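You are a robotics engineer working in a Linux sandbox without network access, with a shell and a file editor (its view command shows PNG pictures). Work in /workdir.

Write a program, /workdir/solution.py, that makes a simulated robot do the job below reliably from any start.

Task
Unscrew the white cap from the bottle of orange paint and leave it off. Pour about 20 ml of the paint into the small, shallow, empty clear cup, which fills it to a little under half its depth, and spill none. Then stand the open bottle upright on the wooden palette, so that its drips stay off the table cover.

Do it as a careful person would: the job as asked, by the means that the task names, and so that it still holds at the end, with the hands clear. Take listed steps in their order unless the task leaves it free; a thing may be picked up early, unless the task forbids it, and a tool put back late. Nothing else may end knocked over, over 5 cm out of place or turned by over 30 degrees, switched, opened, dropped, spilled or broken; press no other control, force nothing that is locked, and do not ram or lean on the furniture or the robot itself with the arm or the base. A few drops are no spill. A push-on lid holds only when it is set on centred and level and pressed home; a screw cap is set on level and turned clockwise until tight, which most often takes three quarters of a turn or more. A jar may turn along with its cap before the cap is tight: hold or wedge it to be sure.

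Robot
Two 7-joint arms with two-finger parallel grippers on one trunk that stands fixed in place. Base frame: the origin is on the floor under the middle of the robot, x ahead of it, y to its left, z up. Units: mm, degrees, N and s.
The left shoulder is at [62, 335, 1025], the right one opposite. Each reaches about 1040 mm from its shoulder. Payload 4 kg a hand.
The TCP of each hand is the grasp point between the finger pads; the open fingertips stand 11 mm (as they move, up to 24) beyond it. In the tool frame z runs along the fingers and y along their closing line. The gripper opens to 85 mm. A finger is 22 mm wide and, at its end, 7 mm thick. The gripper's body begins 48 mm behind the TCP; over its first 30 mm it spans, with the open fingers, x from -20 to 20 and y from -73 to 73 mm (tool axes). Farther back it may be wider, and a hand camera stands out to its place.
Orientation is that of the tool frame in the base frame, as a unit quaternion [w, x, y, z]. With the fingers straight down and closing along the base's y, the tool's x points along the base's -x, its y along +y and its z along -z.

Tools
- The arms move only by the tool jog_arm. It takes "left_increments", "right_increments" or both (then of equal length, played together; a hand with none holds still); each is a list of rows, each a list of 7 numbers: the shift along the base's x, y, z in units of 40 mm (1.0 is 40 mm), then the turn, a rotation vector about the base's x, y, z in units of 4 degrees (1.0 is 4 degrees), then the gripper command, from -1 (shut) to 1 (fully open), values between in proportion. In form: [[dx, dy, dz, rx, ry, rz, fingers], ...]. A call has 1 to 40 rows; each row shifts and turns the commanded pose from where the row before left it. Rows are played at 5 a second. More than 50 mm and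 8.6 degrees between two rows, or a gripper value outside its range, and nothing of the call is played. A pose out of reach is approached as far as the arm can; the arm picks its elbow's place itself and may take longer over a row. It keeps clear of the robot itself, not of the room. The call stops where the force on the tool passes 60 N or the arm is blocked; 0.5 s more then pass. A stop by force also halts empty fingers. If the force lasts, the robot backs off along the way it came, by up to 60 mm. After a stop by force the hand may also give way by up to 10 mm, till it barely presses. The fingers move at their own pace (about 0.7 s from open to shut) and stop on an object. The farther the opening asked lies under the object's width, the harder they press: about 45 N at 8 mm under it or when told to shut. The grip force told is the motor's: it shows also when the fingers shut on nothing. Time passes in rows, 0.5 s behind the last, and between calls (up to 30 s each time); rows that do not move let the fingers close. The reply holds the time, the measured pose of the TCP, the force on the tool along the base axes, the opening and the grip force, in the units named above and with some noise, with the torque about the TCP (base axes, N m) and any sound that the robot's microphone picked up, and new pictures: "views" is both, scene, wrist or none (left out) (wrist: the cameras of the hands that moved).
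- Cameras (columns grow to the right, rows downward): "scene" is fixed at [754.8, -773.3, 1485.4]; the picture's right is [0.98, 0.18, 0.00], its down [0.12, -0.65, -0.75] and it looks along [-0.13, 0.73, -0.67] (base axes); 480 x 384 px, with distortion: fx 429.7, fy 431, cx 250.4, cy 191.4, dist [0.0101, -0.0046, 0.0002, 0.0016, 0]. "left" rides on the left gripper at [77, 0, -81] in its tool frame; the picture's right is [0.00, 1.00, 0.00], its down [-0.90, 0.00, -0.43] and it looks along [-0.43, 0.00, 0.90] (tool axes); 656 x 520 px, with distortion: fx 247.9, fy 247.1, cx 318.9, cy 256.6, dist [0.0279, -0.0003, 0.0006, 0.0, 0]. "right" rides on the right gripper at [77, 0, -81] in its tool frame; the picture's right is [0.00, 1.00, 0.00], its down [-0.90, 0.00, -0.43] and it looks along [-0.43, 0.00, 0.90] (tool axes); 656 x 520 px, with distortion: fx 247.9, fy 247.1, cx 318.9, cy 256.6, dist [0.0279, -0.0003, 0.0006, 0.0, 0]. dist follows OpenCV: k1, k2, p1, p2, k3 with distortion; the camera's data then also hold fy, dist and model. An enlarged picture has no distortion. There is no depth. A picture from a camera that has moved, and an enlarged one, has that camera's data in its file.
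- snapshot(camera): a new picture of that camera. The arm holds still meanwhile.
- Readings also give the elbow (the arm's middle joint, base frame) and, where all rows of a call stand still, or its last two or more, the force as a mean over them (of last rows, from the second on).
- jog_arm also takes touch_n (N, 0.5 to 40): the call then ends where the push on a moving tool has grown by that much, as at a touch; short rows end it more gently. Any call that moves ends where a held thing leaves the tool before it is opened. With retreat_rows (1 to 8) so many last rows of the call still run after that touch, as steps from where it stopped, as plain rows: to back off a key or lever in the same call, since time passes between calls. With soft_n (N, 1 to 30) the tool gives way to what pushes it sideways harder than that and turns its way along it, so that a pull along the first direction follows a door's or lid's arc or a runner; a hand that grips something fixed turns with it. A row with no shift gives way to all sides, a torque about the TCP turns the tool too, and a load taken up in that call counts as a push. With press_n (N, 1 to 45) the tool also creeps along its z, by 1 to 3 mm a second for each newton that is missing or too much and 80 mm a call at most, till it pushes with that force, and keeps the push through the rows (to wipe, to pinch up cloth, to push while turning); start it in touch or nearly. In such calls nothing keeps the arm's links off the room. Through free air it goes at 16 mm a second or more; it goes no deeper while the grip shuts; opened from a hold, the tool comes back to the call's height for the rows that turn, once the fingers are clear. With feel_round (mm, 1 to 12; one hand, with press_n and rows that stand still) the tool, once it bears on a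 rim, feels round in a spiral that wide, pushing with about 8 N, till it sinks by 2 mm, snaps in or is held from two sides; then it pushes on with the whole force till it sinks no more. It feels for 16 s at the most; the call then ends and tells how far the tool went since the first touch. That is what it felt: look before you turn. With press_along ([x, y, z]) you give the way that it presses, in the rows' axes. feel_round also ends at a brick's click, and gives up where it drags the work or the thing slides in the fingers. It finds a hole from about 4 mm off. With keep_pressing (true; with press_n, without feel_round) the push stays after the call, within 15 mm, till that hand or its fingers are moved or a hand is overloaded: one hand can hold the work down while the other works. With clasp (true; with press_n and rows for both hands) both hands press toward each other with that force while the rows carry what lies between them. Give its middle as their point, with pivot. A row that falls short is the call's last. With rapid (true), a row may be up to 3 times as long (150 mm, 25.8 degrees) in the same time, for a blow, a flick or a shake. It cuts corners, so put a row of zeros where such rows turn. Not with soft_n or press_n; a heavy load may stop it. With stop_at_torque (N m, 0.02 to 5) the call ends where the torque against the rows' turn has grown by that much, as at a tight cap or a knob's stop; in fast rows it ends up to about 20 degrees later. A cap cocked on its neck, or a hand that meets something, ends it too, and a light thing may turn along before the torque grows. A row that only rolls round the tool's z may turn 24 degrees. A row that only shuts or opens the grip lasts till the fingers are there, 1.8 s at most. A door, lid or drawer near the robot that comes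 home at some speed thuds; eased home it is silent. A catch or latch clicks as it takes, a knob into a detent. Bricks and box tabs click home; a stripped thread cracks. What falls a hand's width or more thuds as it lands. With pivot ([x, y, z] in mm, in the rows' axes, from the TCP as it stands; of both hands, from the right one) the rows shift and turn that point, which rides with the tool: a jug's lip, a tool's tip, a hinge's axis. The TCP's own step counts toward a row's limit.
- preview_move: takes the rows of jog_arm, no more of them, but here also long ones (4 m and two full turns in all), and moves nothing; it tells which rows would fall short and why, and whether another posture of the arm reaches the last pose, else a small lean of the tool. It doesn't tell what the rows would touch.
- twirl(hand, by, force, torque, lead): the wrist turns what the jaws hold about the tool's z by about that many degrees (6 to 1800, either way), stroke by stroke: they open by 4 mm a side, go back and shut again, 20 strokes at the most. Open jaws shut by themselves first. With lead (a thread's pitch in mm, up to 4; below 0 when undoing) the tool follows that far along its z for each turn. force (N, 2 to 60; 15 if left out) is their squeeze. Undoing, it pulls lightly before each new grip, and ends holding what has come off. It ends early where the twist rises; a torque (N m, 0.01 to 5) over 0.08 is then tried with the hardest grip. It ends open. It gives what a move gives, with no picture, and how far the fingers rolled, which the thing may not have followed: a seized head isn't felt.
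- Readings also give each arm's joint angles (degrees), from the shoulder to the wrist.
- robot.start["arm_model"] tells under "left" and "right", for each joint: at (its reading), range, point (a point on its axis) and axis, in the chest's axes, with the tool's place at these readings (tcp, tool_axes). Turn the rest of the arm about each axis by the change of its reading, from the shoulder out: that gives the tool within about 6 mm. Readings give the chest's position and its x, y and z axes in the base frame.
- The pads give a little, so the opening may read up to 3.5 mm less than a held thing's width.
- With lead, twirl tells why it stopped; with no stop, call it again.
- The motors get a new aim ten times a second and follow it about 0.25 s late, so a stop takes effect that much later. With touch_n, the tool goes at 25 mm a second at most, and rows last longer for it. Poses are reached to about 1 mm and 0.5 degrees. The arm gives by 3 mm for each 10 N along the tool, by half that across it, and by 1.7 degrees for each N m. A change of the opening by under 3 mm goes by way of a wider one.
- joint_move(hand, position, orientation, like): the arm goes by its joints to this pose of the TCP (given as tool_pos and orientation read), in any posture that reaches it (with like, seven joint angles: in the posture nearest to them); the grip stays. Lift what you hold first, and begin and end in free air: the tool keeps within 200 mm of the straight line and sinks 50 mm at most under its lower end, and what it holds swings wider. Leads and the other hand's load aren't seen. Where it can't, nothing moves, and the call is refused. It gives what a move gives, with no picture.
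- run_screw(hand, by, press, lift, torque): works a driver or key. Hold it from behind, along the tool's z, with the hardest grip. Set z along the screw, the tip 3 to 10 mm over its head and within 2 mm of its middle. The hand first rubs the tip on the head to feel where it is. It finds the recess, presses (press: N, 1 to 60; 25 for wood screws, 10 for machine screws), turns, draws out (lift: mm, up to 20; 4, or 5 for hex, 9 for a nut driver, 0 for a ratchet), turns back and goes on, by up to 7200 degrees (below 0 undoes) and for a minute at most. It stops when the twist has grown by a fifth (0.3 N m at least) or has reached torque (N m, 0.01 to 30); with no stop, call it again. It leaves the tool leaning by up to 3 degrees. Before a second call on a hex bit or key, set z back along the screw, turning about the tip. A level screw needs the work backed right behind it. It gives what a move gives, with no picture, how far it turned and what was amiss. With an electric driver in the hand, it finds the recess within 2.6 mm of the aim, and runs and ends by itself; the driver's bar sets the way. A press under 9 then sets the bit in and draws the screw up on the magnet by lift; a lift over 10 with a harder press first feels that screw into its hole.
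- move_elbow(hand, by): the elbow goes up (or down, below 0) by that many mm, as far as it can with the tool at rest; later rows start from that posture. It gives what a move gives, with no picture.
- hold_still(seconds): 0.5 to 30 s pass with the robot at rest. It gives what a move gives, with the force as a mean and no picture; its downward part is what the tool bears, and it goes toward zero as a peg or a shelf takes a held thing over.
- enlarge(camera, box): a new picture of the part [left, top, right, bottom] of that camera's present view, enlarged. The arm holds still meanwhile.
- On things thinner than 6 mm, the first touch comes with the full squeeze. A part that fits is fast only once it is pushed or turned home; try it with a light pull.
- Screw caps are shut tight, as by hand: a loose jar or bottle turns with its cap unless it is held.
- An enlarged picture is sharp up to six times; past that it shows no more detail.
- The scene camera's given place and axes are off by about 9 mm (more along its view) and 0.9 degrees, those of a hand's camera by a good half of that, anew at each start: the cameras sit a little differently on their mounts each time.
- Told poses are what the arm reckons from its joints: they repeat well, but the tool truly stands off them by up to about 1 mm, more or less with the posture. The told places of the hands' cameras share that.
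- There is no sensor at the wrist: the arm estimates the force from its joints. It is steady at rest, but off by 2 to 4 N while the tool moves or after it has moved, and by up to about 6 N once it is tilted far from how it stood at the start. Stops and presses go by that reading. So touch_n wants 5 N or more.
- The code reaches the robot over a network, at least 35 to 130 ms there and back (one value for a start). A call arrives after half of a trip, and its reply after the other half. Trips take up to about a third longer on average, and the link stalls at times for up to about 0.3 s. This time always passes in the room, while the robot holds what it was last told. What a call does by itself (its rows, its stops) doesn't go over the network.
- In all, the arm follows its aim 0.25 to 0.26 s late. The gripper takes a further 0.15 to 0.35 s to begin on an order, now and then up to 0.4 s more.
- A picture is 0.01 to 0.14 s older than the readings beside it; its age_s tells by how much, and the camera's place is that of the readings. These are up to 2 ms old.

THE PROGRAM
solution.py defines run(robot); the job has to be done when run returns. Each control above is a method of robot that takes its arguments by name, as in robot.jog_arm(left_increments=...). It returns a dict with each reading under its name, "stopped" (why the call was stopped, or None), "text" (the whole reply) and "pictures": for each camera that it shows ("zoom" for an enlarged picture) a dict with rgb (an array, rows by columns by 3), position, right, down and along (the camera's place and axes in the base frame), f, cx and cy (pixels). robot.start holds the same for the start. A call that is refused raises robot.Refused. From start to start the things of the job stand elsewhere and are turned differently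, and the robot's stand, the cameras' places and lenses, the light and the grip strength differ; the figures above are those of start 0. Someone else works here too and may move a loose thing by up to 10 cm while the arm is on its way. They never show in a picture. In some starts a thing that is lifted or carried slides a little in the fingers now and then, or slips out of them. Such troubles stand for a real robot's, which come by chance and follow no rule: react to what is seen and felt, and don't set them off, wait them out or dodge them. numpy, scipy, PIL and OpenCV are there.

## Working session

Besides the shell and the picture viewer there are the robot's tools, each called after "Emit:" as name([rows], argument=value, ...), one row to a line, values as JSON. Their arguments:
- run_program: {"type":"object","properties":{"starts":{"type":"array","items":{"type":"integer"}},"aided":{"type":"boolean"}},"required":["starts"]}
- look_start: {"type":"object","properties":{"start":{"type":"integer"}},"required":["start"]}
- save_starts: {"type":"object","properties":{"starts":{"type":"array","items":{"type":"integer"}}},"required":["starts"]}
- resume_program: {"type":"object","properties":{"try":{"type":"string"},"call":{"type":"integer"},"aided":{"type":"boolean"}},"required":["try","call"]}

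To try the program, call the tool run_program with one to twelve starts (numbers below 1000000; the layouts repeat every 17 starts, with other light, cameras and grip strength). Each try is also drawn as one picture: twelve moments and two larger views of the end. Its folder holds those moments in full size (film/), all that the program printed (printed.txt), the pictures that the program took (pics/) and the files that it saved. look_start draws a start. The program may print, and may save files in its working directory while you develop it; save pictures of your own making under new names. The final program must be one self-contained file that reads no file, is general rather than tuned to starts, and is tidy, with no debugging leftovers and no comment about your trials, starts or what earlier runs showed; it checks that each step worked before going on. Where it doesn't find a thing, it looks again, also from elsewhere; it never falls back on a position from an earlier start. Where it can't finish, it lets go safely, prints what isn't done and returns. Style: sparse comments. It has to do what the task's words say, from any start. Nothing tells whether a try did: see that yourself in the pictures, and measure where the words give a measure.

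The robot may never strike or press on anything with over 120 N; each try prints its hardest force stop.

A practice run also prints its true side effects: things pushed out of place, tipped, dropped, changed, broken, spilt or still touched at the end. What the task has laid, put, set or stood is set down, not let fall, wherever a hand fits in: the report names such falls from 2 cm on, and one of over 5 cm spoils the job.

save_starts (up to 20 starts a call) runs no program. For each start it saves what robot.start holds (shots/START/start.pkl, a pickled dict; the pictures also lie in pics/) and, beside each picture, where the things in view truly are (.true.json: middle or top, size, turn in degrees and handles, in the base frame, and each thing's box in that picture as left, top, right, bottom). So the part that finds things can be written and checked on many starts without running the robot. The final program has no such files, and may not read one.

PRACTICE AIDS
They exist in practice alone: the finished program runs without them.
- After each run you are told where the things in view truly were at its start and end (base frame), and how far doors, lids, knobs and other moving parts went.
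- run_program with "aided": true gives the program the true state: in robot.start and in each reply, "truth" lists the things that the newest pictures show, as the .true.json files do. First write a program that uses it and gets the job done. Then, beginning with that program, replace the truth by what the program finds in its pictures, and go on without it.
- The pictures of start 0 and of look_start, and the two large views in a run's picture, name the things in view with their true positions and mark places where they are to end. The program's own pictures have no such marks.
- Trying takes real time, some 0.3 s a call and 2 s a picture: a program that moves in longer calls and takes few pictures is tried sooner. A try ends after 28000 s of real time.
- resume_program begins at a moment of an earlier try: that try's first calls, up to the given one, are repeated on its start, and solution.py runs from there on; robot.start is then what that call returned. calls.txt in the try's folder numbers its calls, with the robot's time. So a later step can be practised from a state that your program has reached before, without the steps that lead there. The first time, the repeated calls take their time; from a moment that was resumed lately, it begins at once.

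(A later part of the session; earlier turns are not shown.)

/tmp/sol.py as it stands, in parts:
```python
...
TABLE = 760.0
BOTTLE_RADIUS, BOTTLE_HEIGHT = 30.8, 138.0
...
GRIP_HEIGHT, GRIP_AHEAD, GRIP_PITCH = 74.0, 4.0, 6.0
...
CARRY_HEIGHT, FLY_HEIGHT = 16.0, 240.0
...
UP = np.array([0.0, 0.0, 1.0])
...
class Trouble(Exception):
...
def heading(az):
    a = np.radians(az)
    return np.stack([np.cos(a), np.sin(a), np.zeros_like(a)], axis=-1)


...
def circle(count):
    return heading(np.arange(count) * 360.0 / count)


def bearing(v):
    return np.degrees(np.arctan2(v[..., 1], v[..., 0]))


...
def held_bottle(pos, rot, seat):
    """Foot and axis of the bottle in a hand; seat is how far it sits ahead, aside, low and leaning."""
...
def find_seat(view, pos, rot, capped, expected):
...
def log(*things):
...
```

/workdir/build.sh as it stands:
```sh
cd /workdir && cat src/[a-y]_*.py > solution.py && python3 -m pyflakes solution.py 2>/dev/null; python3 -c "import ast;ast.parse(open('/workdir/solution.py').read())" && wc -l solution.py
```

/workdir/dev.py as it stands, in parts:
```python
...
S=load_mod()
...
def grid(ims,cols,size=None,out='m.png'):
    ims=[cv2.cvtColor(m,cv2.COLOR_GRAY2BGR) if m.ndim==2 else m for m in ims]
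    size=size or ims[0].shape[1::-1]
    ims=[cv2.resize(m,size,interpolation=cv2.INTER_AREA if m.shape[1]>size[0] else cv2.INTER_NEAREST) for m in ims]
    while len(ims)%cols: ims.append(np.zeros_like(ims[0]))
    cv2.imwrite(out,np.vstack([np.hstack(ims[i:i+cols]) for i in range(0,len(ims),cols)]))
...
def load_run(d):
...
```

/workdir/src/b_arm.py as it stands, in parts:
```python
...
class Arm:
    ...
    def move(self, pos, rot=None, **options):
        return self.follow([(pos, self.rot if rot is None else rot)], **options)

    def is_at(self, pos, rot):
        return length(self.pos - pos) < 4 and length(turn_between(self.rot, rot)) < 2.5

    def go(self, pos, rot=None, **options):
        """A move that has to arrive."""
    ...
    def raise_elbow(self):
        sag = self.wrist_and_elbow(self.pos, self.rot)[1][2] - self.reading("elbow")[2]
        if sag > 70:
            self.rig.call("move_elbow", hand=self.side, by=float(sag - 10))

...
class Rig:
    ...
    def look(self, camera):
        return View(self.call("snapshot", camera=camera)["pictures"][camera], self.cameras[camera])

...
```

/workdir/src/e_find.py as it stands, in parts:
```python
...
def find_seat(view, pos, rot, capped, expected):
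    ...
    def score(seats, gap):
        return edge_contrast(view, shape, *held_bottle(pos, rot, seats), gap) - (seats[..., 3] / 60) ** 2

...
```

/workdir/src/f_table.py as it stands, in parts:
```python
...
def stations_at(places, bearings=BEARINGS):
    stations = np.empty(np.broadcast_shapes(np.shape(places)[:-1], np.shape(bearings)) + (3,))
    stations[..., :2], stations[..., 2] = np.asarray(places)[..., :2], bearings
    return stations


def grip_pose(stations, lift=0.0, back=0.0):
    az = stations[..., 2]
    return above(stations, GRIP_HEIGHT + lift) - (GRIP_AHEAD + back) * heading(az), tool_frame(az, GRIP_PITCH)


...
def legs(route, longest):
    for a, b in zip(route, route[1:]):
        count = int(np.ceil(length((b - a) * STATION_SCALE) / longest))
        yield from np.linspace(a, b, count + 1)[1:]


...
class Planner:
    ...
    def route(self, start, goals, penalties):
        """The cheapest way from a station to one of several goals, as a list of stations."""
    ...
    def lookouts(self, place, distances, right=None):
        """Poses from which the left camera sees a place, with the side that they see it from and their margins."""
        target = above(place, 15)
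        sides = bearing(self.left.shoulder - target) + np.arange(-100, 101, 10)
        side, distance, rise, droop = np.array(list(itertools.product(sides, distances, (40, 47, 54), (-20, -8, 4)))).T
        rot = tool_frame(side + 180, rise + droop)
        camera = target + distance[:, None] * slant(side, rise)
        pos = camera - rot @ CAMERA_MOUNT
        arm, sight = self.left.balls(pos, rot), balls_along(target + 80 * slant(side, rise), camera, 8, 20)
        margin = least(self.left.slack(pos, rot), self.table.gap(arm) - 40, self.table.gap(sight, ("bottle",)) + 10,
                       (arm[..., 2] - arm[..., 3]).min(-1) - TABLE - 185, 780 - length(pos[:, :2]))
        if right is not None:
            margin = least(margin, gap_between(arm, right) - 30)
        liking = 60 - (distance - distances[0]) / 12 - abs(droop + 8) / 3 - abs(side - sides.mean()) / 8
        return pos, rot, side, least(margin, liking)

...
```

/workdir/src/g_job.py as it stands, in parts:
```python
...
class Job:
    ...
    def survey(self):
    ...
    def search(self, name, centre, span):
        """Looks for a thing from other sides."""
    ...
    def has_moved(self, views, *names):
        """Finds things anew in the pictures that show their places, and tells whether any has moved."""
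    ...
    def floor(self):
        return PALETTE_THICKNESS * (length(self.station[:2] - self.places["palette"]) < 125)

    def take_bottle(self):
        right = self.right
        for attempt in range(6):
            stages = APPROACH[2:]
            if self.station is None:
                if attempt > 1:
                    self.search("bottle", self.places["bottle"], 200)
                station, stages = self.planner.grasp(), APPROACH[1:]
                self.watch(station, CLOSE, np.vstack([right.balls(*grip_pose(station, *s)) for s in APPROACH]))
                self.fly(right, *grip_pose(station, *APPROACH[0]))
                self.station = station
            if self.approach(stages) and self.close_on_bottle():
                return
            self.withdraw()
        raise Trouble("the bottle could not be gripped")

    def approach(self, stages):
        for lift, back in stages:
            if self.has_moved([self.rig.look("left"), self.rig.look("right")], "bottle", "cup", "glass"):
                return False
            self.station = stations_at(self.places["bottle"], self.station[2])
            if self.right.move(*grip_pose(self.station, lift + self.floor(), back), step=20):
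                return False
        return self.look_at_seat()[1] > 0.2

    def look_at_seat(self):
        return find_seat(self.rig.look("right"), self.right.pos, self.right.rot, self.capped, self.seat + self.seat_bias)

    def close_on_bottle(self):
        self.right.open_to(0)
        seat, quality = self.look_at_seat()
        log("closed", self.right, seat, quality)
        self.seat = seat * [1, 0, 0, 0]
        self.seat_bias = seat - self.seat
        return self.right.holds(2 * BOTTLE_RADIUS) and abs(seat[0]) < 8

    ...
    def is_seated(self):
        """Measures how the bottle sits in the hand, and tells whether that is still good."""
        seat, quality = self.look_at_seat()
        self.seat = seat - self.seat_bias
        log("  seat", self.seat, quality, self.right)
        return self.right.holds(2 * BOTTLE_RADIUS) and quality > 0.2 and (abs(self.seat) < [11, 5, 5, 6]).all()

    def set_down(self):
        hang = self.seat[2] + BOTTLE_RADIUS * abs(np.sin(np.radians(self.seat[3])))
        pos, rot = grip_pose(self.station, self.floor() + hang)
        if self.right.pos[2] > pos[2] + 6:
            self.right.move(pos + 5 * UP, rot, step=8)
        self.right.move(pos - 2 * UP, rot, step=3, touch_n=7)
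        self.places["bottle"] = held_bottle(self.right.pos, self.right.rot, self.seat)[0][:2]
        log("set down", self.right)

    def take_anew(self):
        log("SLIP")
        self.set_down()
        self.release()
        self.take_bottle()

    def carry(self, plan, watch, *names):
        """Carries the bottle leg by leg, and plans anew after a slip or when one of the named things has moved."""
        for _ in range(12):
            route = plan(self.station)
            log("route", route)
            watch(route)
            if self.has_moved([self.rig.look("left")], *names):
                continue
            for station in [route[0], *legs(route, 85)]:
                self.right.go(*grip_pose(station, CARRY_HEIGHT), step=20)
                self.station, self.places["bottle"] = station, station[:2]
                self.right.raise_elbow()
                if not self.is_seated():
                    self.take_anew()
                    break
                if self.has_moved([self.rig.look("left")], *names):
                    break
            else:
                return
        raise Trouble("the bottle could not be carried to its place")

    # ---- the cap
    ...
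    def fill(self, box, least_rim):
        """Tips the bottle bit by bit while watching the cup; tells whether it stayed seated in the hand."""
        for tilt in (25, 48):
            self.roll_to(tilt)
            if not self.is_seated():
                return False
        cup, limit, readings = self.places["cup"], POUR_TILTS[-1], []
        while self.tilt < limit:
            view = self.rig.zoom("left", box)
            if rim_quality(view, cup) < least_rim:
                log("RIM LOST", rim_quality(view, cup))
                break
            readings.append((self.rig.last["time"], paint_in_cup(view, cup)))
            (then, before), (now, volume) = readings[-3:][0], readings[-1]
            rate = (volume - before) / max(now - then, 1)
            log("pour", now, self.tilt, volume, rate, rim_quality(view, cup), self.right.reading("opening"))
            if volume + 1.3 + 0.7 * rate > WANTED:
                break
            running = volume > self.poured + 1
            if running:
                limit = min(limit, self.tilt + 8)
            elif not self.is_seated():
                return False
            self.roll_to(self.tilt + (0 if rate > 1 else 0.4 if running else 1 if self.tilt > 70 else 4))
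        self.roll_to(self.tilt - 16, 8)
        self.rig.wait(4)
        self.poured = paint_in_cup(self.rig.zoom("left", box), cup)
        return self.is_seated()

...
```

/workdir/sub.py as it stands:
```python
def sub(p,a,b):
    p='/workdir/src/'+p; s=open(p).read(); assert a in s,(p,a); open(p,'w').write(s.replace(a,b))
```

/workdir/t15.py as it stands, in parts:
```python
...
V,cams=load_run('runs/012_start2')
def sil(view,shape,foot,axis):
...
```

```bash
cd /workdir && cat > t18.py <<'EOF'
from t15 import *
run=sys.argv[1]; V,cams=load_run('runs/'+run); ims=[]
print(cams['right'].offset,cams['right'].white)
mount=np.array([[0,1,0],[-0.9026,0,-0.4305],[-0.4305,0,0.9026]]).T
for k in sys.argv[2:]:
    capped=k[0]=='c'; v=V[k.strip('c')+'_right']
    rot=v.told_rot@mount.T; pos=v.told_pos-rot@S.CAMERA_MOUNT
    seat,q=S.find_seat(v,pos,rot,capped,np.zeros(4)); print(k,seat,q)
    P=sil(v,S.BODY if capped else np.vstack([S.BODY,S.NECK]),*S.held_bottle(pos,rot,seat))
    for im in (v.rgb[...,::-1].copy(),cv2.cvtColor((v.orange*255).astype('u1'),cv2.COLOR_GRAY2BGR)):
        for p in P: cv2.circle(im,tuple(p.round().astype(int)),1,(0,255,0),-1)
        ims.append(im[130:520,170:480])
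grid(ims,6)
EOF
python3 t18.py 015_start11 c037 c059 096 114 117 192
```

```text
[-1.8 -0.6 -0.3  0.3  0.   0.1] [130. 124. 131.]
c037 [-0.7 -0.7 -1.2  0.3] 0.3351375307138741
c059 [-0.3 -0.8 -0.3  0.6] 0.35884819374227267
096 [-0.9 -0.5 -0.2  3.8] 0.4890031730685718
114 [ 2.  -0.7 -1.2  5.2] 0.48370852039398987
117 [ 4.4 -1.2 -1.9  0.1] 0.5171329517883628
192 [-1.3 -0.8 -1.7  3. ] 0.5098219352086867
```

View /workdir/m.png

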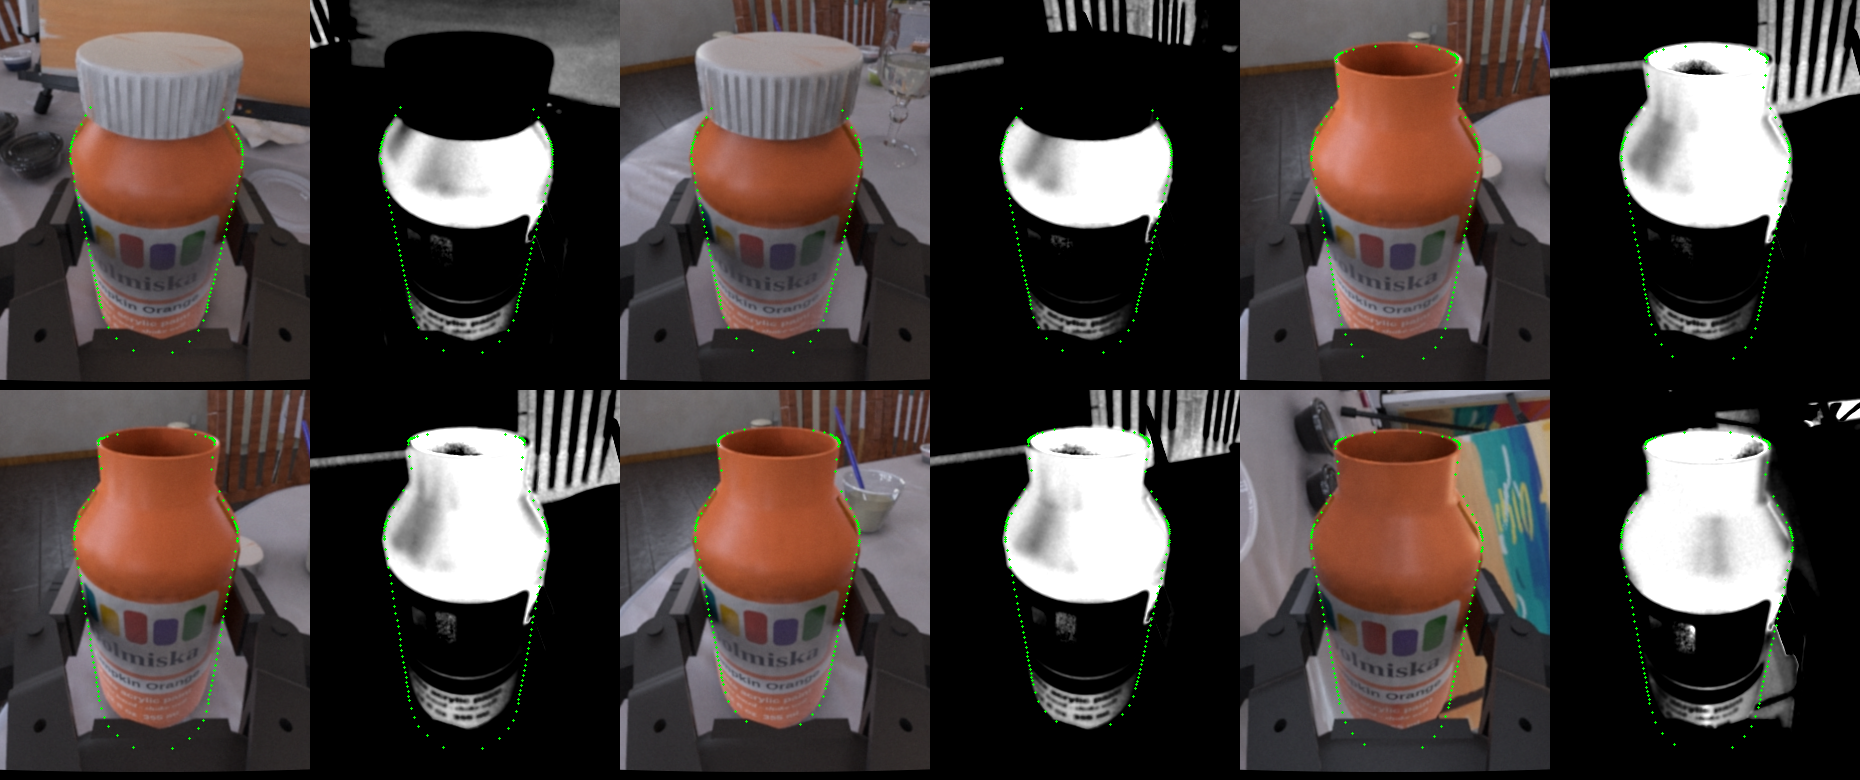

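```bash
cd /workdir && python3 - <<'EOF'
import pickle,glob,collections,re
import numpy as np
for f in sorted(glob.glob('runs/0*/survey.pkl')):
    d=pickle.load(open(f,'rb')); c=collections.defaultdict(list)
    for t in d['truth']+d['start'].get('truth',[]): c[t['name']].append(t['centre'])
    for k,v in c.items():
        if k not in('cup lid','easel arm') and np.ptp(np.array(v),axis=0).max()>3: print(f,k,v)
for f in sorted(glob.glob('runs/01[45]*/log.txt')):
    L=open(f).read().splitlines()
    print(f.split('/')[1],[re.search(r'TRUE \[(.*?)\]',l).group(1) for l in L if 'found bottle' in l or 'closed' in l][:2])
EOF
python3 - <<'EOF'
import sys; sys.path.insert(0,'/workdir')
from sub import sub
sub('e_find.py','(seats[..., 3] / 60) ** 2','(seats[..., 3] / 35) ** 2')
sub('g_job.py','''        self.seat = seat * [1, 0, 0, 0]
        self.seat_bias = seat - self.seat
''','''        self.seat, self.seat_bias = seat * [1, 0, 0, 0], seat * [0, 1, 1, 0]
''')
sub('g_job.py','self.look_at_seat()[1] > 0.2','self.look_at_seat()[1] > 0.15')
sub('g_job.py','quality > 0.2 and (abs(self.seat) < [11, 5, 5, 6]).all()','quality > 0.15 and (abs(self.seat) < [10, 5, 5, 7]).all()')
sub('g_job.py','''        hang = self.seat[2] + BOTTLE_RADIUS * abs(np.sin(np.radians(self.seat[3])))
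        pos, rot = grip_pose(self.station, self.floor() + hang)
        if self.right.pos[2] > pos[2] + 6:
            self.right.move(pos + 5 * UP, rot, step=8)
        self.right.move(pos - 2 * UP, rot, step=3, touch_n=7)
        self.places["bottle"] = held_bottle(self.right.pos, self.right.rot, self.seat)[0][:2]
        log("set down", self.right)
''','''        right = self.right
        pos, rot = grip_pose(self.station, self.floor() + max(self.seat[2], 0))
        if right.pos[2] > pos[2] + 7:
            right.move(pos + 5 * UP, rot, step=8)
        if right.pos[2] > pos[2]:
            right.move(pos - 2 * UP, rot, step=3, touch_n=7)
        self.places["bottle"] = held_bottle(right.pos, right.rot, self.seat * [1, 0, 0, 0])[0][:2]
        log("set down", right)
''')
sub('g_job.py','''            for station in [route[0], *legs(route, 85)]:
                self.right.go(*grip_pose(station, CARRY_HEIGHT), step=20)
                self.station, self.places["bottle"] = station, station[:2]
                self.right.raise_elbow()
                if not self.is_seated():
                    self.take_anew()
                    break
                if self.has_moved([self.rig.look("left")], *names):
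                    break
            else:
                return
        raise Trouble("the bottle could not be carried to its place")
''','''            if all(self.carry_to(station) and not self.has_moved([self.rig.look("left")], *names)
                   for station in (route[0], *legs(route, 50))):
                return
        raise Trouble("the bottle could not be carried to its place")

    def carry_to(self, station):
        right, pose = self.right, grip_pose(station, CARRY_HEIGHT)
        stopped = right.move(*pose, step=17)
        arrived = right.is_at(*pose)
        if not arrived:
            log("SHORT", right, stopped)
            az = bearing(right.rot[:, 2])
            station = stations_at(right.pos + GRIP_AHEAD * heading(az), az)
        self.station, self.places["bottle"] = station, station[:2]
        if not self.is_seated():
            self.take_anew()
            return False
        if stopped:
            raise Trouble(f"the bottle has met something on its way: {stopped}")
        right.raise_elbow()
        return arrived
''')
sub('f_table.py','(arm[..., 2] - arm[..., 3]).min(-1) - TABLE - 185,','(arm[:, :-2, 2] - arm[:, :-2, 3]).min(-1) - TABLE - 185,')
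sub('g_job.py','volume + 1.3 + 0.7 * rate','volume + 1.9 + 0.7 * rate')
EOF
sh build.sh;  python3 t18.py 015_start11 c037 c059 096 114 117 192
```

```text
runs/011_start10/survey.pkl cup of black paint [[676.0, -289.0, 774.0], [743.0, -821.0, 836.0]]
runs/011_start11/survey.pkl cup of black paint [[726.0, -339.0, 774.0], [792.0, -871.0, 836.0]]
014_start0 ['880.0, -79.0, 829.0', '880.0, -79.0, 829.0']
014_start10 ['554.0, -512.0, 829.0', '554.0, -511.0, 829.0']
014_start16 ['691.0, -71.0, 829.0', '691.0, -71.0, 829.0']
014_start5 ['751.0, 0.0, 829.0', '751.0, 1.0, 829.0']
014_start7 ['480.0, -342.0, 829.0', '480.0, -342.0, 829.0']
014_start9 ['933.0, -105.0, 829.0', '934.0, -106.0, 829.0']
015_start1 ['826.0, 27.0, 829.0', '826.0, 27.0, 829.0']
015_start11 ['648.0, -546.0, 829.0', '649.0, -547.0, 829.0']
015_start12 ['682.0, -449.0, 829.0', '684.0, -449.0, 829.0']
015_start13 ['757.0, 2.0, 829.0', '759.0, 0.0, 829.0']
015_start14 ['800.0, -54.0, 829.0', '801.0, -54.0, 829.0']
015_start15 ['718.0, 112.0, 829.0', '718.0, 112.0, 829.0']
015_start27 ['554.0, -512.0, 829.0', '554.0, -512.0, 829.0']
015_start3 ['655.0, -54.0, 829.0', '653.0, -53.0, 829.0']
015_start36 ['689.0, -62.0, 829.0', '690.0, -62.0, 829.0']
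015_start4 ['588.0, 94.0, 829.0', '588.0, 94.0, 829.0']
015_start6 ['654.0, -121.0, 829.0', '654.0, -122.0, 829.0']
015_start8 ['835.0, -47.0, 829.0', '835.0, -47.0, 829.0']
1320 solution.py
[-1.8 -0.6 -0.3  0.3  0.   0.1] [130. 124. 131.]
c037 [-0.7 -0.7 -1.2  0.3] 0.3351235610384405
c059 [-0.3 -0.8 -0.3  0.6] 0.35865117179301026
096 [-0.5 -0.5 -0.1  3. ] 0.4819172759788353
114 [ 5.9 -0.7 -1.3  1.1] 0.4823343640719991
117 [ 4.4 -1.2 -1.9  0.1] 0.5171285629052306
192 [-0.8 -0.8 -1.7  2.1] 0.508361466557599
```

```bash
cd /workdir && ls && cat build.sh && wc -l src/*.py solution.py && cat src/a_head.py src/b_arm.py
```

```text
__pycache__
build.sh
dev.py
ev.py
lib.py
m.png
m1.png
m2.png
mont.py
ov.py
pics
runs
shots
solution.py
src
start0
sub.py
t1.py
t10.py
t11.py
t12.py
t13.py
t14.py
t15.py
t16.py
t17.py
t18.py
t2.py
t3.py
t3b.py
t4.py
t5.py
t6.py
t7.py
t8.py
t9.py
cd /workdir && cat src/[a-y]_*.py > solution.py && python3 -m pyflakes solution.py 2>/dev/null; python3 -c "import ast;ast.parse(open('/workdir/solution.py').read())" && wc -l solution.py
   108 src/a_head.py
   194 src/b_arm.py
    84 src/c_view.py
    48 src/d_calib.py
   151 src/e_find.py
   289 src/f_table.py
   415 src/g_job.py
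    31 src/y_log.py
    29 src/z_survey_dev.py
  1320 solution.py
  2669 total
"""Unscrew the paint bottle, pour 20 ml into the portion cup and stand the bottle on the palette.

The right hand holds the bottle from the side and carries it just above the table. The left hand
takes the cap off and keeps watch with its camera. Units: mm, degrees, ml.
"""
import contextlib
import itertools
from functools import cached_property, partial

import cv2
import numpy as np
from scipy import ndimage, optimize, sparse, spatial
from scipy.sparse import csgraph
from scipy.spatial.transform import Rotation

TABLE = 760.0
BOTTLE_RADIUS, BOTTLE_HEIGHT = 30.8, 138.0
NECK_RADIUS, CAP_WIDTH, CAP_FOOT = 19.0, 49.0, 123.0
CUP_RIM, CUP_HEIGHT = 29.5, 27.5
CUP_FLOOR, CUP_FLOOR_RADIUS, CUP_FLARE = 1.2, 21.0, 0.243
PALETTE_AREA, PALETTE_THICKNESS = 48000.0, 4.0
WANTED = 20.0

GRIP_HEIGHT, GRIP_AHEAD, GRIP_PITCH = 74.0, 4.0, 6.0
CAP_GRIP_HEIGHT = 146.0
CARRY_HEIGHT, FLY_HEIGHT = 16.0, 240.0
STAND_OFF = 82.0

UP = np.array([0.0, 0.0, 1.0])
OPEN, SHUT = 1.0, -1.0
CAMERA_MOUNT = np.array([77.0, 0.0, -81.0])


class Trouble(Exception):
    pass


# ---------------------------------------------------------------- geometry

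def heading(az):
    a = np.radians(az)
    return np.stack([np.cos(a), np.sin(a), np.zeros_like(a)], axis=-1)


def slant(az, rise):
    rise = np.radians(rise)[..., None]
    return heading(az) * np.cos(rise) + UP * np.sin(rise)


def circle(count):
    return heading(np.arange(count) * 360.0 / count)


def bearing(v):
    return np.degrees(np.arctan2(v[..., 1], v[..., 0]))


def wrap(angle):
    return (angle + 180.0) % 360.0 - 180.0


def length(v):
    return np.sqrt(np.einsum("...i,...i", v, v))


def unit(v):
    return v / length(v)[..., None]


def ramp(value, low, high):
    return np.clip((value - low) / (high - low), 0, 1)


def least(*values):
    return np.min(np.broadcast_arrays(*values), axis=0)


def above(place, height):
    place = np.asarray(place, float)
    return np.stack(np.broadcast_arrays(place[..., 0], place[..., 1], TABLE + height), axis=-1)


def lattice(centre, span, step):
    offsets = np.arange(-span, span + 1e-6, step)
    return np.asarray(centre)[:2] + np.stack(np.meshgrid(offsets, offsets), -1).reshape(-1, 2)


def turn(rotvec):
    return Rotation.from_rotvec(np.radians(rotvec)).as_matrix()


def turn_between(start, end):
    return np.degrees(Rotation.from_matrix(end @ start.T).as_rotvec())


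def tool_frame(az, pitch):
    """Fingers pointing along az and down by pitch, closing level, with the camera on top."""
    y, z = np.broadcast_arrays(heading(az - 90.0), slant(az, -pitch))
    return np.stack([np.cross(y, z), y, z], axis=-1)


def climb(score, start, steps):
    """The best point near start, and its score."""
    start = np.asarray(start, float)
    simplex = np.vstack([start, start + np.diag(steps)])
    fit = optimize.minimize(lambda x: -score(x), start, method="Nelder-Mead",
                            options={"initial_simplex": simplex, "xatol": 0.1, "fatol": 1e-3})
    return fit.x, -fit.fun


# ---------------------------------------------------------------- arms

def hand_balls(pos, rot, opening):
    """Balls (x, y, z, radius) that together enclose a hand and its wrist."""
    half = opening / 2
    pairs = [(0, half + 5, 8, 12), (0, half + 6, -12, 12), (0, half + 17, -35, 18), (0, 52, -62, 18),
             (0, 52, -85, 18), (55, 25, -155, 26)]
    balls = np.array(pairs + [(x, -y, z, r) for x, y, z, r in pairs] + [
        (0, 0, -75, 28), (-35, 0, -103, 20), (80, 0, -100, 20), (0, 0, -125, 40), (0, 0, -170, 47),
        (0, 0, -215, 47), (0, 0, -260, 47), (0, 0, -310, 56)], float)
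    return with_radius(pos[..., None, :] + balls[:, :3] @ np.swapaxes(rot, -1, -2), balls[:, 3])


def with_radius(centres, radius):
    return np.concatenate([centres, np.broadcast_to(radius, centres.shape[:-1])[..., None]], axis=-1)


def balls_along(start, end, count, radius):
    share = np.linspace(0, 1, count)[:, None]
    return with_radius(start[..., None, :] * (1 - share) + end[..., None, :] * share, radius)


def gap_between(balls, others):
    gaps = [(length(balls[..., :3] - other[:3]) - balls[..., 3]).min(-1) - other[3] for other in others.reshape(-1, 4)]
    return np.min(gaps, axis=0)


class Arm:
    """One arm: its readings, its kinematics and its moves."""

    def __init__(self, rig, side):
        self.rig, self.side, self.grip = rig, side, OPEN
        start = rig.robot.start
        model = start["arm_model"][side]
        chest, axes = np.array(start["chest position"]), np.array(start["chest axes"])
        self.zero, self.limits = np.array(model["at"]), np.array(model["range"])
        self.points = chest + np.array(model["point"]) @ axes
        self.axes = unit(np.array(model["axis"]) @ axes)
        self.zero_pose = chest + np.array(model["tcp"]) @ axes, (np.array(model["tool_axes"]) @ axes).T
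        self.shoulder = self.points[1]
        self.upper = length(self.points[3] - self.points[1])
        self.fore = length(self.points[5] - self.points[3])
        self.hand = length(self.zero_pose[0] - self.points[5])

    def reading(self, name):
        return np.array(self.rig.last[f"{self.side}_{name}"], float)

    @property
    def pos(self):
        return self.reading("tool_pos")

    @property
    def rot(self):
        return Rotation.from_quat(np.roll(self.reading("orientation"), -1)).as_matrix()

    def holds(self, width):
        return self.reading("grasp_force") > 3 and -5.5 < self.reading("opening") - width < 3

    def forward(self, joints):
        pos, rot = self.zero_pose
        steps = turn(self.axes * (joints - self.zero)[:, None])
        for point, step in zip(self.points[::-1], steps[::-1]):
            pos, rot = point + step @ (pos - point), step @ rot
        return pos, rot

    def posture(self, pos, rot):
        """Joint angles for a pose, with the elbow up and the wrist's rolls near their middle."""
        def error(joints):
            p, r = self.forward(joints)
            return np.r_[p - pos, 3 * turn_between(r, rot), joints[2]]
        swing = wrap(bearing(pos - self.hand * rot[:, 2] - self.shoulder)) * self.axes[0, 2]
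        fits = [optimize.least_squares(error, [swing, 45, 0, 100, 0, bend, 0], bounds=self.limits.T)
                for bend in (-60, 60)]
        return min(fits, key=lambda f: f.cost + np.abs(f.x[[4, 6]]).sum() / 100).x

    def wrist_and_elbow(self, pos, rot):
        wrist = pos - self.hand * rot[..., 2]
        arm = wrist - self.shoulder
        span = length(arm)[..., None]
        along = (span ** 2 + self.upper ** 2 - self.fore ** 2) / (2 * span)
        rise = np.sqrt(np.maximum(self.upper ** 2 - along ** 2, 0))
        arm = arm / span
        return wrist, self.shoulder + along * arm + rise * unit(UP - arm[..., 2:] * arm)

    def balls(self, pos, rot, opening=85):
        wrist, elbow = self.wrist_and_elbow(pos, rot)
        return np.concatenate([hand_balls(pos, rot, opening), balls_along(wrist, elbow, 5, 60),
                               balls_along(elbow, self.shoulder, 5, 60)], -2)

    def body(self):
        return self.balls(self.pos, self.rot, self.reading("opening"))

    def slack(self, pos, rot):
        """Roughly how many mm a pose lies inside the arm's comfortable reach (below 0: outside)."""
        wrist, elbow = self.wrist_and_elbow(pos, rot)
        arm = wrist - self.shoulder
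        bend = np.degrees(np.arccos(np.clip((unit(wrist - elbow) * rot[..., 2]).sum(-1), -1, 1)))
        return least(self.upper + self.fore - 8 - length(arm), length(arm) - 275,
                     length(arm[..., :2]) - 190, 4 * (112 - bend))

    def within_reach(self, pos, rot):
        """The nearest position toward or away from the shoulder that has some slack."""
        line = pos + np.outer(sorted(range(-300, 301, 10), key=abs), unit((pos - self.hand * rot[:, 2] - self.shoulder) * [1, 1, 0]))
        return line[np.argmax(self.slack(line, rot) > 10)]

    def play(self, rows, **options):
        for i in range(0, len(rows), 40):
            chunk = np.array(rows[i:i + 40], float).tolist()
            stopped = self.rig.call("jog_arm", **{f"{self.side}_increments": chunk}, **options)["stopped"]
            if stopped:
                return stopped
        return None

    def follow(self, poses, step=30.0, sweep=7.0, **options):
        """Moves through (position, rotation) poses and returns why it was stopped, if it was."""
        pos, rot, rows = self.pos, self.rot, []
        for goal, facing in poses:
            shift, swing = goal - pos, turn_between(rot, facing)
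            count = int(np.ceil(max(length(shift) / step, length(swing) / sweep, 1)))
            rows += [[*shift / count / 40, *swing / count / 4, self.grip]] * count
            pos, rot = goal, facing
        return self.play(rows + [[0] * 6 + [self.grip]], **options)

    def move(self, pos, rot=None, **options):
        return self.follow([(pos, self.rot if rot is None else rot)], **options)

    def is_at(self, pos, rot):
        return length(self.pos - pos) < 4 and length(turn_between(self.rot, rot)) < 2.5

    def go(self, pos, rot=None, **options):
        """A move that has to arrive."""
        rot = self.rot if rot is None else rot
        for _ in range(2):
            stopped = self.move(pos, rot, **options)
            if self.is_at(pos, rot):
                return
            if stopped:
                break
        log("go failed", self, pos, self.rig.last["text"][:600])
        raise Trouble(f"the {self.side} hand did not get where it should: {stopped or 'out of reach'}")

    def swing(self, pos, rot):
        """Goes to a pose in free air by the joints, into a posture with room to work in."""
        try:
            self.rig.call("joint_move", hand=self.side, position=pos.tolist(), like=self.posture(pos, rot).tolist(),
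                          orientation=np.roll(Rotation.from_matrix(rot).as_quat(), 1).tolist())
        except self.rig.robot.Refused:
            self.move(pos, rot)

    def roll_toward(self, rot, last_joint=0.0, period=360):
        """Rolls the hand toward a rotation, the way round that brings the last joint nearest an angle."""
        here, now = self.rot, self.reading("joint angles")[6]
        z, y = here[:, 2], here[:, 1]
        roll = np.degrees(np.arctan2(np.cross(y, rot[:, 1]) @ z, y @ rot[:, 1])) + period * np.arange(-2, 3)
        joint = now + roll * np.sign(self.axes[6] @ self.zero_pose[1][:, 2])
        roll = roll[np.argmin(abs(joint - last_joint) + 1000 * (abs(joint) > 168))]
        if abs(roll) > 60 or period < 360:
            count = int(abs(roll) // 18) + 1
            self.play([[0, 0, 0, *z * roll / count / 4, self.grip]] * count + [[0] * 6 + [self.grip]])

    def raise_elbow(self):
        sag = self.wrist_and_elbow(self.pos, self.rot)[1][2] - self.reading("elbow")[2]
        if sag > 70:
            self.rig.call("move_elbow", hand=self.side, by=float(sag - 10))

    def open_to(self, width):
        self.grip = width / 42.5 - 1
        self.play([[0] * 6 + [self.grip]] * 2)


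class Rig:
    """The robot with its latest readings, its arms and its cameras."""

    def __init__(self, robot):
        self.robot, self.last = robot, robot.start
        self.left, self.right = Arm(self, "left"), Arm(self, "right")
        self.cameras = {name: Camera(name) for name in ("scene", "left", "right")}

    def call(self, name, **arguments):
        reply = getattr(self.robot, name)(**arguments)
        if "left_tool_pos" in reply:
            self.last = reply
        return reply

    def wait(self, seconds):
        self.call("hold_still", seconds=seconds)

    def look(self, camera):
        return View(self.call("snapshot", camera=camera)["pictures"][camera], self.cameras[camera])

    def zoom(self, camera, box):
        return View(self.call("enlarge", camera=camera, box=box)["pictures"]["zoom"], self.cameras[camera])
```

```bash
cd /workdir && cat src/g_job.py
```

```text
# ---------------------------------------------------------------- the job

SURVEY = ((520, 90, 1130, 40, 64), (450, 170, 1010, 0, 40), (500, 330, 1090, -30, 54))
APPROACH = ((150, 70), (0, 70), (0, 35), (0, 0))


class Job:
    def __init__(self, robot):
        self.rig = Rig(robot)
        self.left, self.right = self.rig.left, self.rig.right
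        self.table = self.planner = self.station = None
        self.places = {}
        self.seat, self.seat_bias = np.zeros(4), np.zeros(4)
        self.capped, self.tilt, self.poured = True, 0.0, 0.0

    # ---- looking

    def survey(self):
        rig = self.rig
        views = [View(rig.robot.start["pictures"][name], camera) for name, camera in rig.cameras.items()]
        focus = views[0].on_level(views[0].centre, 40)
        middle = (self.left.pos[1] + self.right.pos[1]) / 2
        for arm, side in ((self.left, 1), (self.right, -1)):
            for x, y, z, az, pitch in SURVEY:
                rot = tool_frame(bearing(focus - arm.shoulder) + side * az, pitch)
                arm.roll_toward(rot)
                arm.move(arm.within_reach(np.array([x, middle + side * y, z], float), rot), rot)
                views.append(rig.look(arm.side))
            log("survey", arm)
        self.left.swing(self.left.pos, self.left.rot)
        for camera in rig.cameras.values():
            camera.balance(views)
        calibrate(views, list(rig.cameras.values()))
        self.table = Table(views, focus, self.places)
        self.planner = Planner(self.table, self.left, self.right)
        for name, (finder, enough, _) in FINDERS.items():
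            place, quality = finder(views, focus, 450)
            log("found", name, place, quality)
            if quality > enough:
                self.places[name] = place
            elif name != "glass":
                self.search(name, focus, 450)
        self.table.forget(self.places["bottle"], 62)
        self.table.forget(self.places["palette"], 168)
        self.right.swing(*self.planner.staging(self.planner.grasp()))
        log("staged", self.right, self.left)

    def search(self, name, centre, span):
        """Looks for a thing from other sides."""
        finder, enough, _ = FINDERS[name]
        views = []
        for offset in (0, 55, -55):
            aim = bearing(self.left.shoulder - above(centre, 0)) + offset
            self.watch(centre, WIDE, self.right.body(), lambda side: abs(wrap(side - aim)) < 25)
            views.append(self.rig.look("left"))
            place, quality = finder(views, centre, span)
            log("search", name, place, quality)
            if quality > enough:
                self.places[name] = place
                return
        raise Trouble(f"the {name} is not to be found")

    def screens(self, view, bottle=True):
        """Balls that may hide the table from a camera."""
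        balls = [arm.body() for arm in (self.left, self.right) if arm.side != view.camera.name]
        if bottle:
            balls.append(with_radius(above(self.places["bottle"], np.array([25, 55, 85, 120])), 36))
        return np.vstack(balls)

    def has_moved(self, views, *names):
        """Finds things anew in the pictures that show their places, and tells whether any has moved."""
        moved = False
        for name in set(names) & set(self.places):
            finder, enough, height = FINDERS[name]
            marks = above(self.places[name], height) + 22 * circle(8)
            clear = [v for v in views if v.shows(marks, self.screens(v, name != "bottle")).all()]
            if not clear:
                continue
            place, quality = finder(clear, self.places[name], 115)
            shift = length(place - self.places[name])
            log("  relook", name, "".join(v.camera.name[0] for v in clear), place, quality, shift)
            # A palette that is partly hidden seems to have shifted.
            far = shift > 10 + (170 * (1 - quality) if name == "palette" else 0)
            if quality > enough and (far or name == "bottle"):
                self.places[name] = place
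                moved |= far
                far and log("MOVED", name)
        return moved

    def is_on_palette(self, place):
        ring = above(place, PALETTE_THICKNESS) + np.vstack([r * circle(36) for r in (42, 50, 58)])
        board = bare = 0.0
        for view in map(self.rig.look, self.rig.cameras):
            shown = ring[view.shows(ring, self.screens(view))]
            board, bare = board + view.sample(view.palette, shown).sum(), bare + view.sample(view.cover, shown).sum()
        log("on palette", board, bare)
        return board > 10 + 6 * bare

    def fly(self, arm, pos, rot):
        if arm.is_at(pos, rot):
            return
        arm.roll_toward(rot)
        if not arm.follow(self.planner.flight(arm, pos, rot)[0]) and not arm.is_at(pos, rot):
            log("SWING", arm, pos)
            arm.swing(pos, rot)
        if not arm.is_at(pos, rot):
            arm.go(pos, rot)
        arm.raise_elbow()
        log("fly", arm)

    def watch(self, place, distances, swept, suits=np.isfinite):
        """Takes the left camera to where it sees a place from a side that suits, out of the right arm's way."""
        pos, rot, side, margin = self.planner.lookouts(place, distances, swept)
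        merit = np.minimum(margin, 45) + margin / 4 - length(pos - self.left.pos) / 30
        merit += 100 * (suits(side) & (margin > 0))
        for i in np.argsort(-merit)[:200]:
            merit[i] += 1000 + 3 * min(self.planner.flight(self.left, pos[i], rot[i])[1], 25)
        for _ in range(3):
            best = np.argmax(merit)
            log("watch", margin[best], self.planner.flight(self.left, pos[best], rot[best])[1])
            with contextlib.suppress(Trouble):
                return self.fly(self.left, pos[best], rot[best])
            merit[length(pos - pos[best]) < 150] = -np.inf
        raise Trouble("the left hand finds no place to watch from")

    # ---- the bottle in the right hand

    def floor(self):
        return PALETTE_THICKNESS * (length(self.station[:2] - self.places["palette"]) < 125)

    def take_bottle(self):
        right = self.right
        for attempt in range(6):
            stages = APPROACH[2:]
            if self.station is None:
                if attempt > 1:
                    self.search("bottle", self.places["bottle"], 200)
                station, stages = self.planner.grasp(), APPROACH[1:]
                self.watch(station, CLOSE, np.vstack([right.balls(*grip_pose(station, *s)) for s in APPROACH]))
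                self.fly(right, *grip_pose(station, *APPROACH[0]))
                self.station = station
            if self.approach(stages) and self.close_on_bottle():
                return
            self.withdraw()
        raise Trouble("the bottle could not be gripped")

    def approach(self, stages):
        for lift, back in stages:
            if self.has_moved([self.rig.look("left"), self.rig.look("right")], "bottle", "cup", "glass"):
                return False
            self.station = stations_at(self.places["bottle"], self.station[2])
            if self.right.move(*grip_pose(self.station, lift + self.floor(), back), step=20):
                return False
        return self.look_at_seat()[1] > 0.15

    def look_at_seat(self):
        return find_seat(self.rig.look("right"), self.right.pos, self.right.rot, self.capped, self.seat + self.seat_bias)

    def close_on_bottle(self):
        self.right.open_to(0)
        seat, quality = self.look_at_seat()
        log("closed", self.right, seat, quality)
        self.seat, self.seat_bias = seat * [1, 0, 0, 0], seat * [0, 1, 1, 0]
        return self.right.holds(2 * BOTTLE_RADIUS) and abs(seat[0]) < 8

    def release(self):
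        """Opens the right hand and backs it off the bottle."""
        self.right.open_to(85)
        forward = heading(self.station[2])
        ahead = (above(self.station, 0) - self.right.pos) @ forward
        self.right.go(self.right.pos - max(APPROACH[0][1] + GRIP_AHEAD - ahead, 0) * forward, step=20)

    def withdraw(self):
        self.release()
        self.right.go(above(self.right.pos, GRIP_HEIGHT + APPROACH[0][0]))
        self.station = None

    def is_seated(self):
        """Measures how the bottle sits in the hand, and tells whether that is still good."""
        seat, quality = self.look_at_seat()
        self.seat = seat - self.seat_bias
        log("  seat", self.seat, quality, self.right)
        return self.right.holds(2 * BOTTLE_RADIUS) and quality > 0.15 and (abs(self.seat) < [10, 5, 5, 7]).all()

    def set_down(self):
        right = self.right
        pos, rot = grip_pose(self.station, self.floor() + max(self.seat[2], 0))
        if right.pos[2] > pos[2] + 7:
            right.move(pos + 5 * UP, rot, step=8)
        if right.pos[2] > pos[2]:
            right.move(pos - 2 * UP, rot, step=3, touch_n=7)
        self.places["bottle"] = held_bottle(right.pos, right.rot, self.seat * [1, 0, 0, 0])[0][:2]
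        log("set down", right)

    def take_anew(self):
        log("SLIP")
        self.set_down()
        self.release()
        self.take_bottle()

    def carry(self, plan, watch, *names):
        """Carries the bottle leg by leg, and plans anew after a slip or when one of the named things has moved."""
        for _ in range(12):
            route = plan(self.station)
            log("route", route)
            watch(route)
            if self.has_moved([self.rig.look("left")], *names):
                continue
            if all(self.carry_to(station) and not self.has_moved([self.rig.look("left")], *names)
                   for station in (route[0], *legs(route, 50))):
                return
        raise Trouble("the bottle could not be carried to its place")

    def carry_to(self, station):
        right, pose = self.right, grip_pose(station, CARRY_HEIGHT)
        stopped = right.move(*pose, step=17)
        arrived = right.is_at(*pose)
        if not arrived:
            log("SHORT", right, stopped)
            az = bearing(right.rot[:, 2])
            station = stations_at(right.pos + GRIP_AHEAD * heading(az), az)
        self.station, self.places["bottle"] = station, station[:2]
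        if not self.is_seated():
            self.take_anew()
            return False
        if stopped:
            raise Trouble(f"the bottle has met something on its way: {stopped}")
        right.raise_elbow()
        return arrived

    # ---- the cap

    def uncap(self):
        left, planner = self.left, self.planner
        self.take_bottle()
        if length(planner.to_uncap(self.station)[-1] - self.station) > 1:
            self.carry(planner.to_uncap, lambda route: self.watch(route[-1], CLOSE, planner.swept_by(route)),
                       "cup", "glass", "palette")
            self.set_down()
        top = above(self.places["bottle"], FLY_HEIGHT)
        self.fly(left, top, tool_frame(bearing(top - left.shoulder), 90.0))
        for _ in range(4):
            if self.unscrew():
                self.capped = False
                self.put_cap_down()
                return
            left.open_to(70)
            left.go(top)
            if not self.is_seated():
                self.take_anew()
        raise Trouble("the cap does not come off")

    def unscrew(self):
        left, place = self.left, held_bottle(self.right.pos, self.right.rot, self.seat)[0]
        left.roll_toward(tool_frame(self.station[2], 90.0), 100, 180)
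        left.open_to(70)
        left.go(above(place, CAP_GRIP_HEIGHT + 25))
        left.go(above(place, CAP_GRIP_HEIGHT), step=10)
        log("at cap", left)
        self.rig.call("twirl", hand="left", by=-720, force=45, lead=-3, torque=2)
        log("twirl", left)
        if not left.holds(CAP_WIDTH):
            return False
        left.grip = SHUT
        return not left.move(left.pos + 18 * UP, step=5, touch_n=10) and left.holds(CAP_WIDTH) and self.is_open()

    def is_open(self):
        view = self.rig.look("right")
        foot, axis = held_bottle(self.right.pos, self.right.rot, self.seat + self.seat_bias)
        neck = foot + np.outer([129, 132, 135], axis) - NECK_RADIUS * heading(self.station[2])
        log("open", view.sample(view.orange, neck).mean())
        return view.sample(view.orange, neck).mean() > 0.5

    def put_cap_down(self):
        left = self.left
        pos, rot = self.planner.cap_rest(self.station)
        left.go(above(left.pos, FLY_HEIGHT))
        self.fly(left, above(pos, FLY_HEIGHT), rot)
        left.go(pos + 8 * UP, rot)
        if not left.holds(CAP_WIDTH):
            print("The cap has slipped out of the hand.")
        left.move(pos - 3 * UP, rot, step=3, touch_n=6)
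        log("cap down", left)
        self.places["cap"] = pos[:2]
        left.open_to(70)
        left.go(above(pos, FLY_HEIGHT), rot)
        left.open_to(85)

    # ---- pouring

    def pour(self):
        def watch(route):
            cup = self.places["cup"]
            self.watch(cup, CLOSE, self.planner.swept_by(route, True), lambda side: sees_pour(side, cup, route[-1]))

        for _ in range(5):
            self.carry(self.planner.to_pour, watch, "cup", "glass")
            corners = self.rig.look("left").project(above(self.places["cup"], 25) + 58 * circle(16))
            box = np.r_[corners.min(0), corners.max(0)].round().astype(int).tolist()
            place, quality = centre_rim(self.rig.zoom("left", box), self.places["cup"])
            log("rim", place, quality)
            if quality > 0.1:
                self.places["cup"] = place
                seated = self.fill(box, 0.5 * quality)
                self.roll_to(0)
                if not seated:
                    self.take_anew()
                if self.poured > WANTED - 2:
                    break
            else:
                self.search("cup", self.places["cup"], 130)
        log("poured", self.poured)
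        if abs(self.poured - WANTED) > 4:
            raise Trouble(f"the cup holds about {self.poured:.0f} ml")

    def roll_to(self, tilt, sweep=4.0):
        tilts = np.linspace(self.tilt, tilt, int(abs(tilt - self.tilt) // 8) + 2)[1:]
        poses = [pour_pose(self.places["cup"], self.station, t, self.seat) for t in tilts]
        stopped = self.right.follow(poses, step=20, sweep=sweep)
        self.tilt = tilt
        if stopped or not self.right.is_at(*poses[-1]):
            log("ROLL", self.right, stopped, poses[-1][0])
            raise Trouble(f"the bottle could not be tipped: {stopped or 'out of reach'}")

    def fill(self, box, least_rim):
        """Tips the bottle bit by bit while watching the cup; tells whether it stayed seated in the hand."""
        for tilt in (25, 48):
            self.roll_to(tilt)
            if not self.is_seated():
                return False
        cup, limit, readings = self.places["cup"], POUR_TILTS[-1], []
        while self.tilt < limit:
            view = self.rig.zoom("left", box)
            if rim_quality(view, cup) < least_rim:
                log("RIM LOST", rim_quality(view, cup))
                break
            readings.append((self.rig.last["time"], paint_in_cup(view, cup)))
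            (then, before), (now, volume) = readings[-3:][0], readings[-1]
            rate = (volume - before) / max(now - then, 1)
            log("pour", now, self.tilt, volume, rate, rim_quality(view, cup), self.right.reading("opening"))
            if volume + 1.9 + 0.7 * rate > WANTED:
                break
            running = volume > self.poured + 1
            if running:
                limit = min(limit, self.tilt + 8)
            elif not self.is_seated():
                return False
            self.roll_to(self.tilt + (0 if rate > 1 else 0.4 if running else 1 if self.tilt > 70 else 4))
        self.roll_to(self.tilt - 16, 8)
        self.rig.wait(4)
        self.poured = paint_in_cup(self.rig.zoom("left", box), cup)
        return self.is_seated()

    # ---- the palette

    def stand_on_palette(self):
        def watch(route):
            self.watch(self.places["palette"], WIDE, self.planner.swept_by(route))

        for _ in range(3):
            self.carry(self.planner.to_palette, watch, "palette", "glass")
            log("before", self.is_on_palette(self.station))
            self.set_down()
            self.withdraw()
            place, quality = find_bottle([self.rig.look("left"), self.rig.look("right")], self.places["bottle"], 60)
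            log("standing", place, quality)
            if quality < FINDERS["bottle"][1]:
                raise Trouble("the bottle does not stand upright")
            if self.is_on_palette(place):
                return
            self.search("palette", self.places["palette"], 150)
            self.take_bottle()
        raise Trouble("the bottle does not stand on the palette")

    def let_go(self):
        """Stands the bottle up, puts the cap down and clears both hands, as far as that can be done."""
        def right_the_bottle():
            if self.tilt:
                self.roll_to(0)

        def clear_left():
            if not self.capped and self.left.holds(CAP_WIDTH):
                self.put_cap_down()
            self.left.open_to(85)
            self.left.go(above(self.left.pos, max(FLY_HEIGHT, self.left.pos[2] - TABLE)))

        def save_the_cover():
            if not self.capped and self.right.holds(2 * BOTTLE_RADIUS):
                self.stand_on_palette()

        def clear_right():
            if self.station is not None:
                if self.right.grip == SHUT:
                    self.set_down()
                self.withdraw()

        for step in (right_the_bottle, clear_left, save_the_cover, clear_right):
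            with contextlib.suppress(Trouble, self.rig.robot.Refused):
                step()


def run(robot):
    job = Job(robot)
    steps = [("finding the things", job.survey), ("taking the cap off", job.uncap),
             ("pouring 20 ml", job.pour), ("standing the bottle on the palette", job.stand_on_palette)]
    for done, (_, step) in enumerate(steps):
        try:
            step()
        except (Trouble, robot.Refused) as trouble:
            job.let_go()
            print(f"Not done: {', '.join(name for name, _ in steps[done:])}. Reason: {trouble}")
            return
    print(f"Done: the cap is off, the cup holds about {job.poured:.1f} ml and the bottle stands on the palette.")
```

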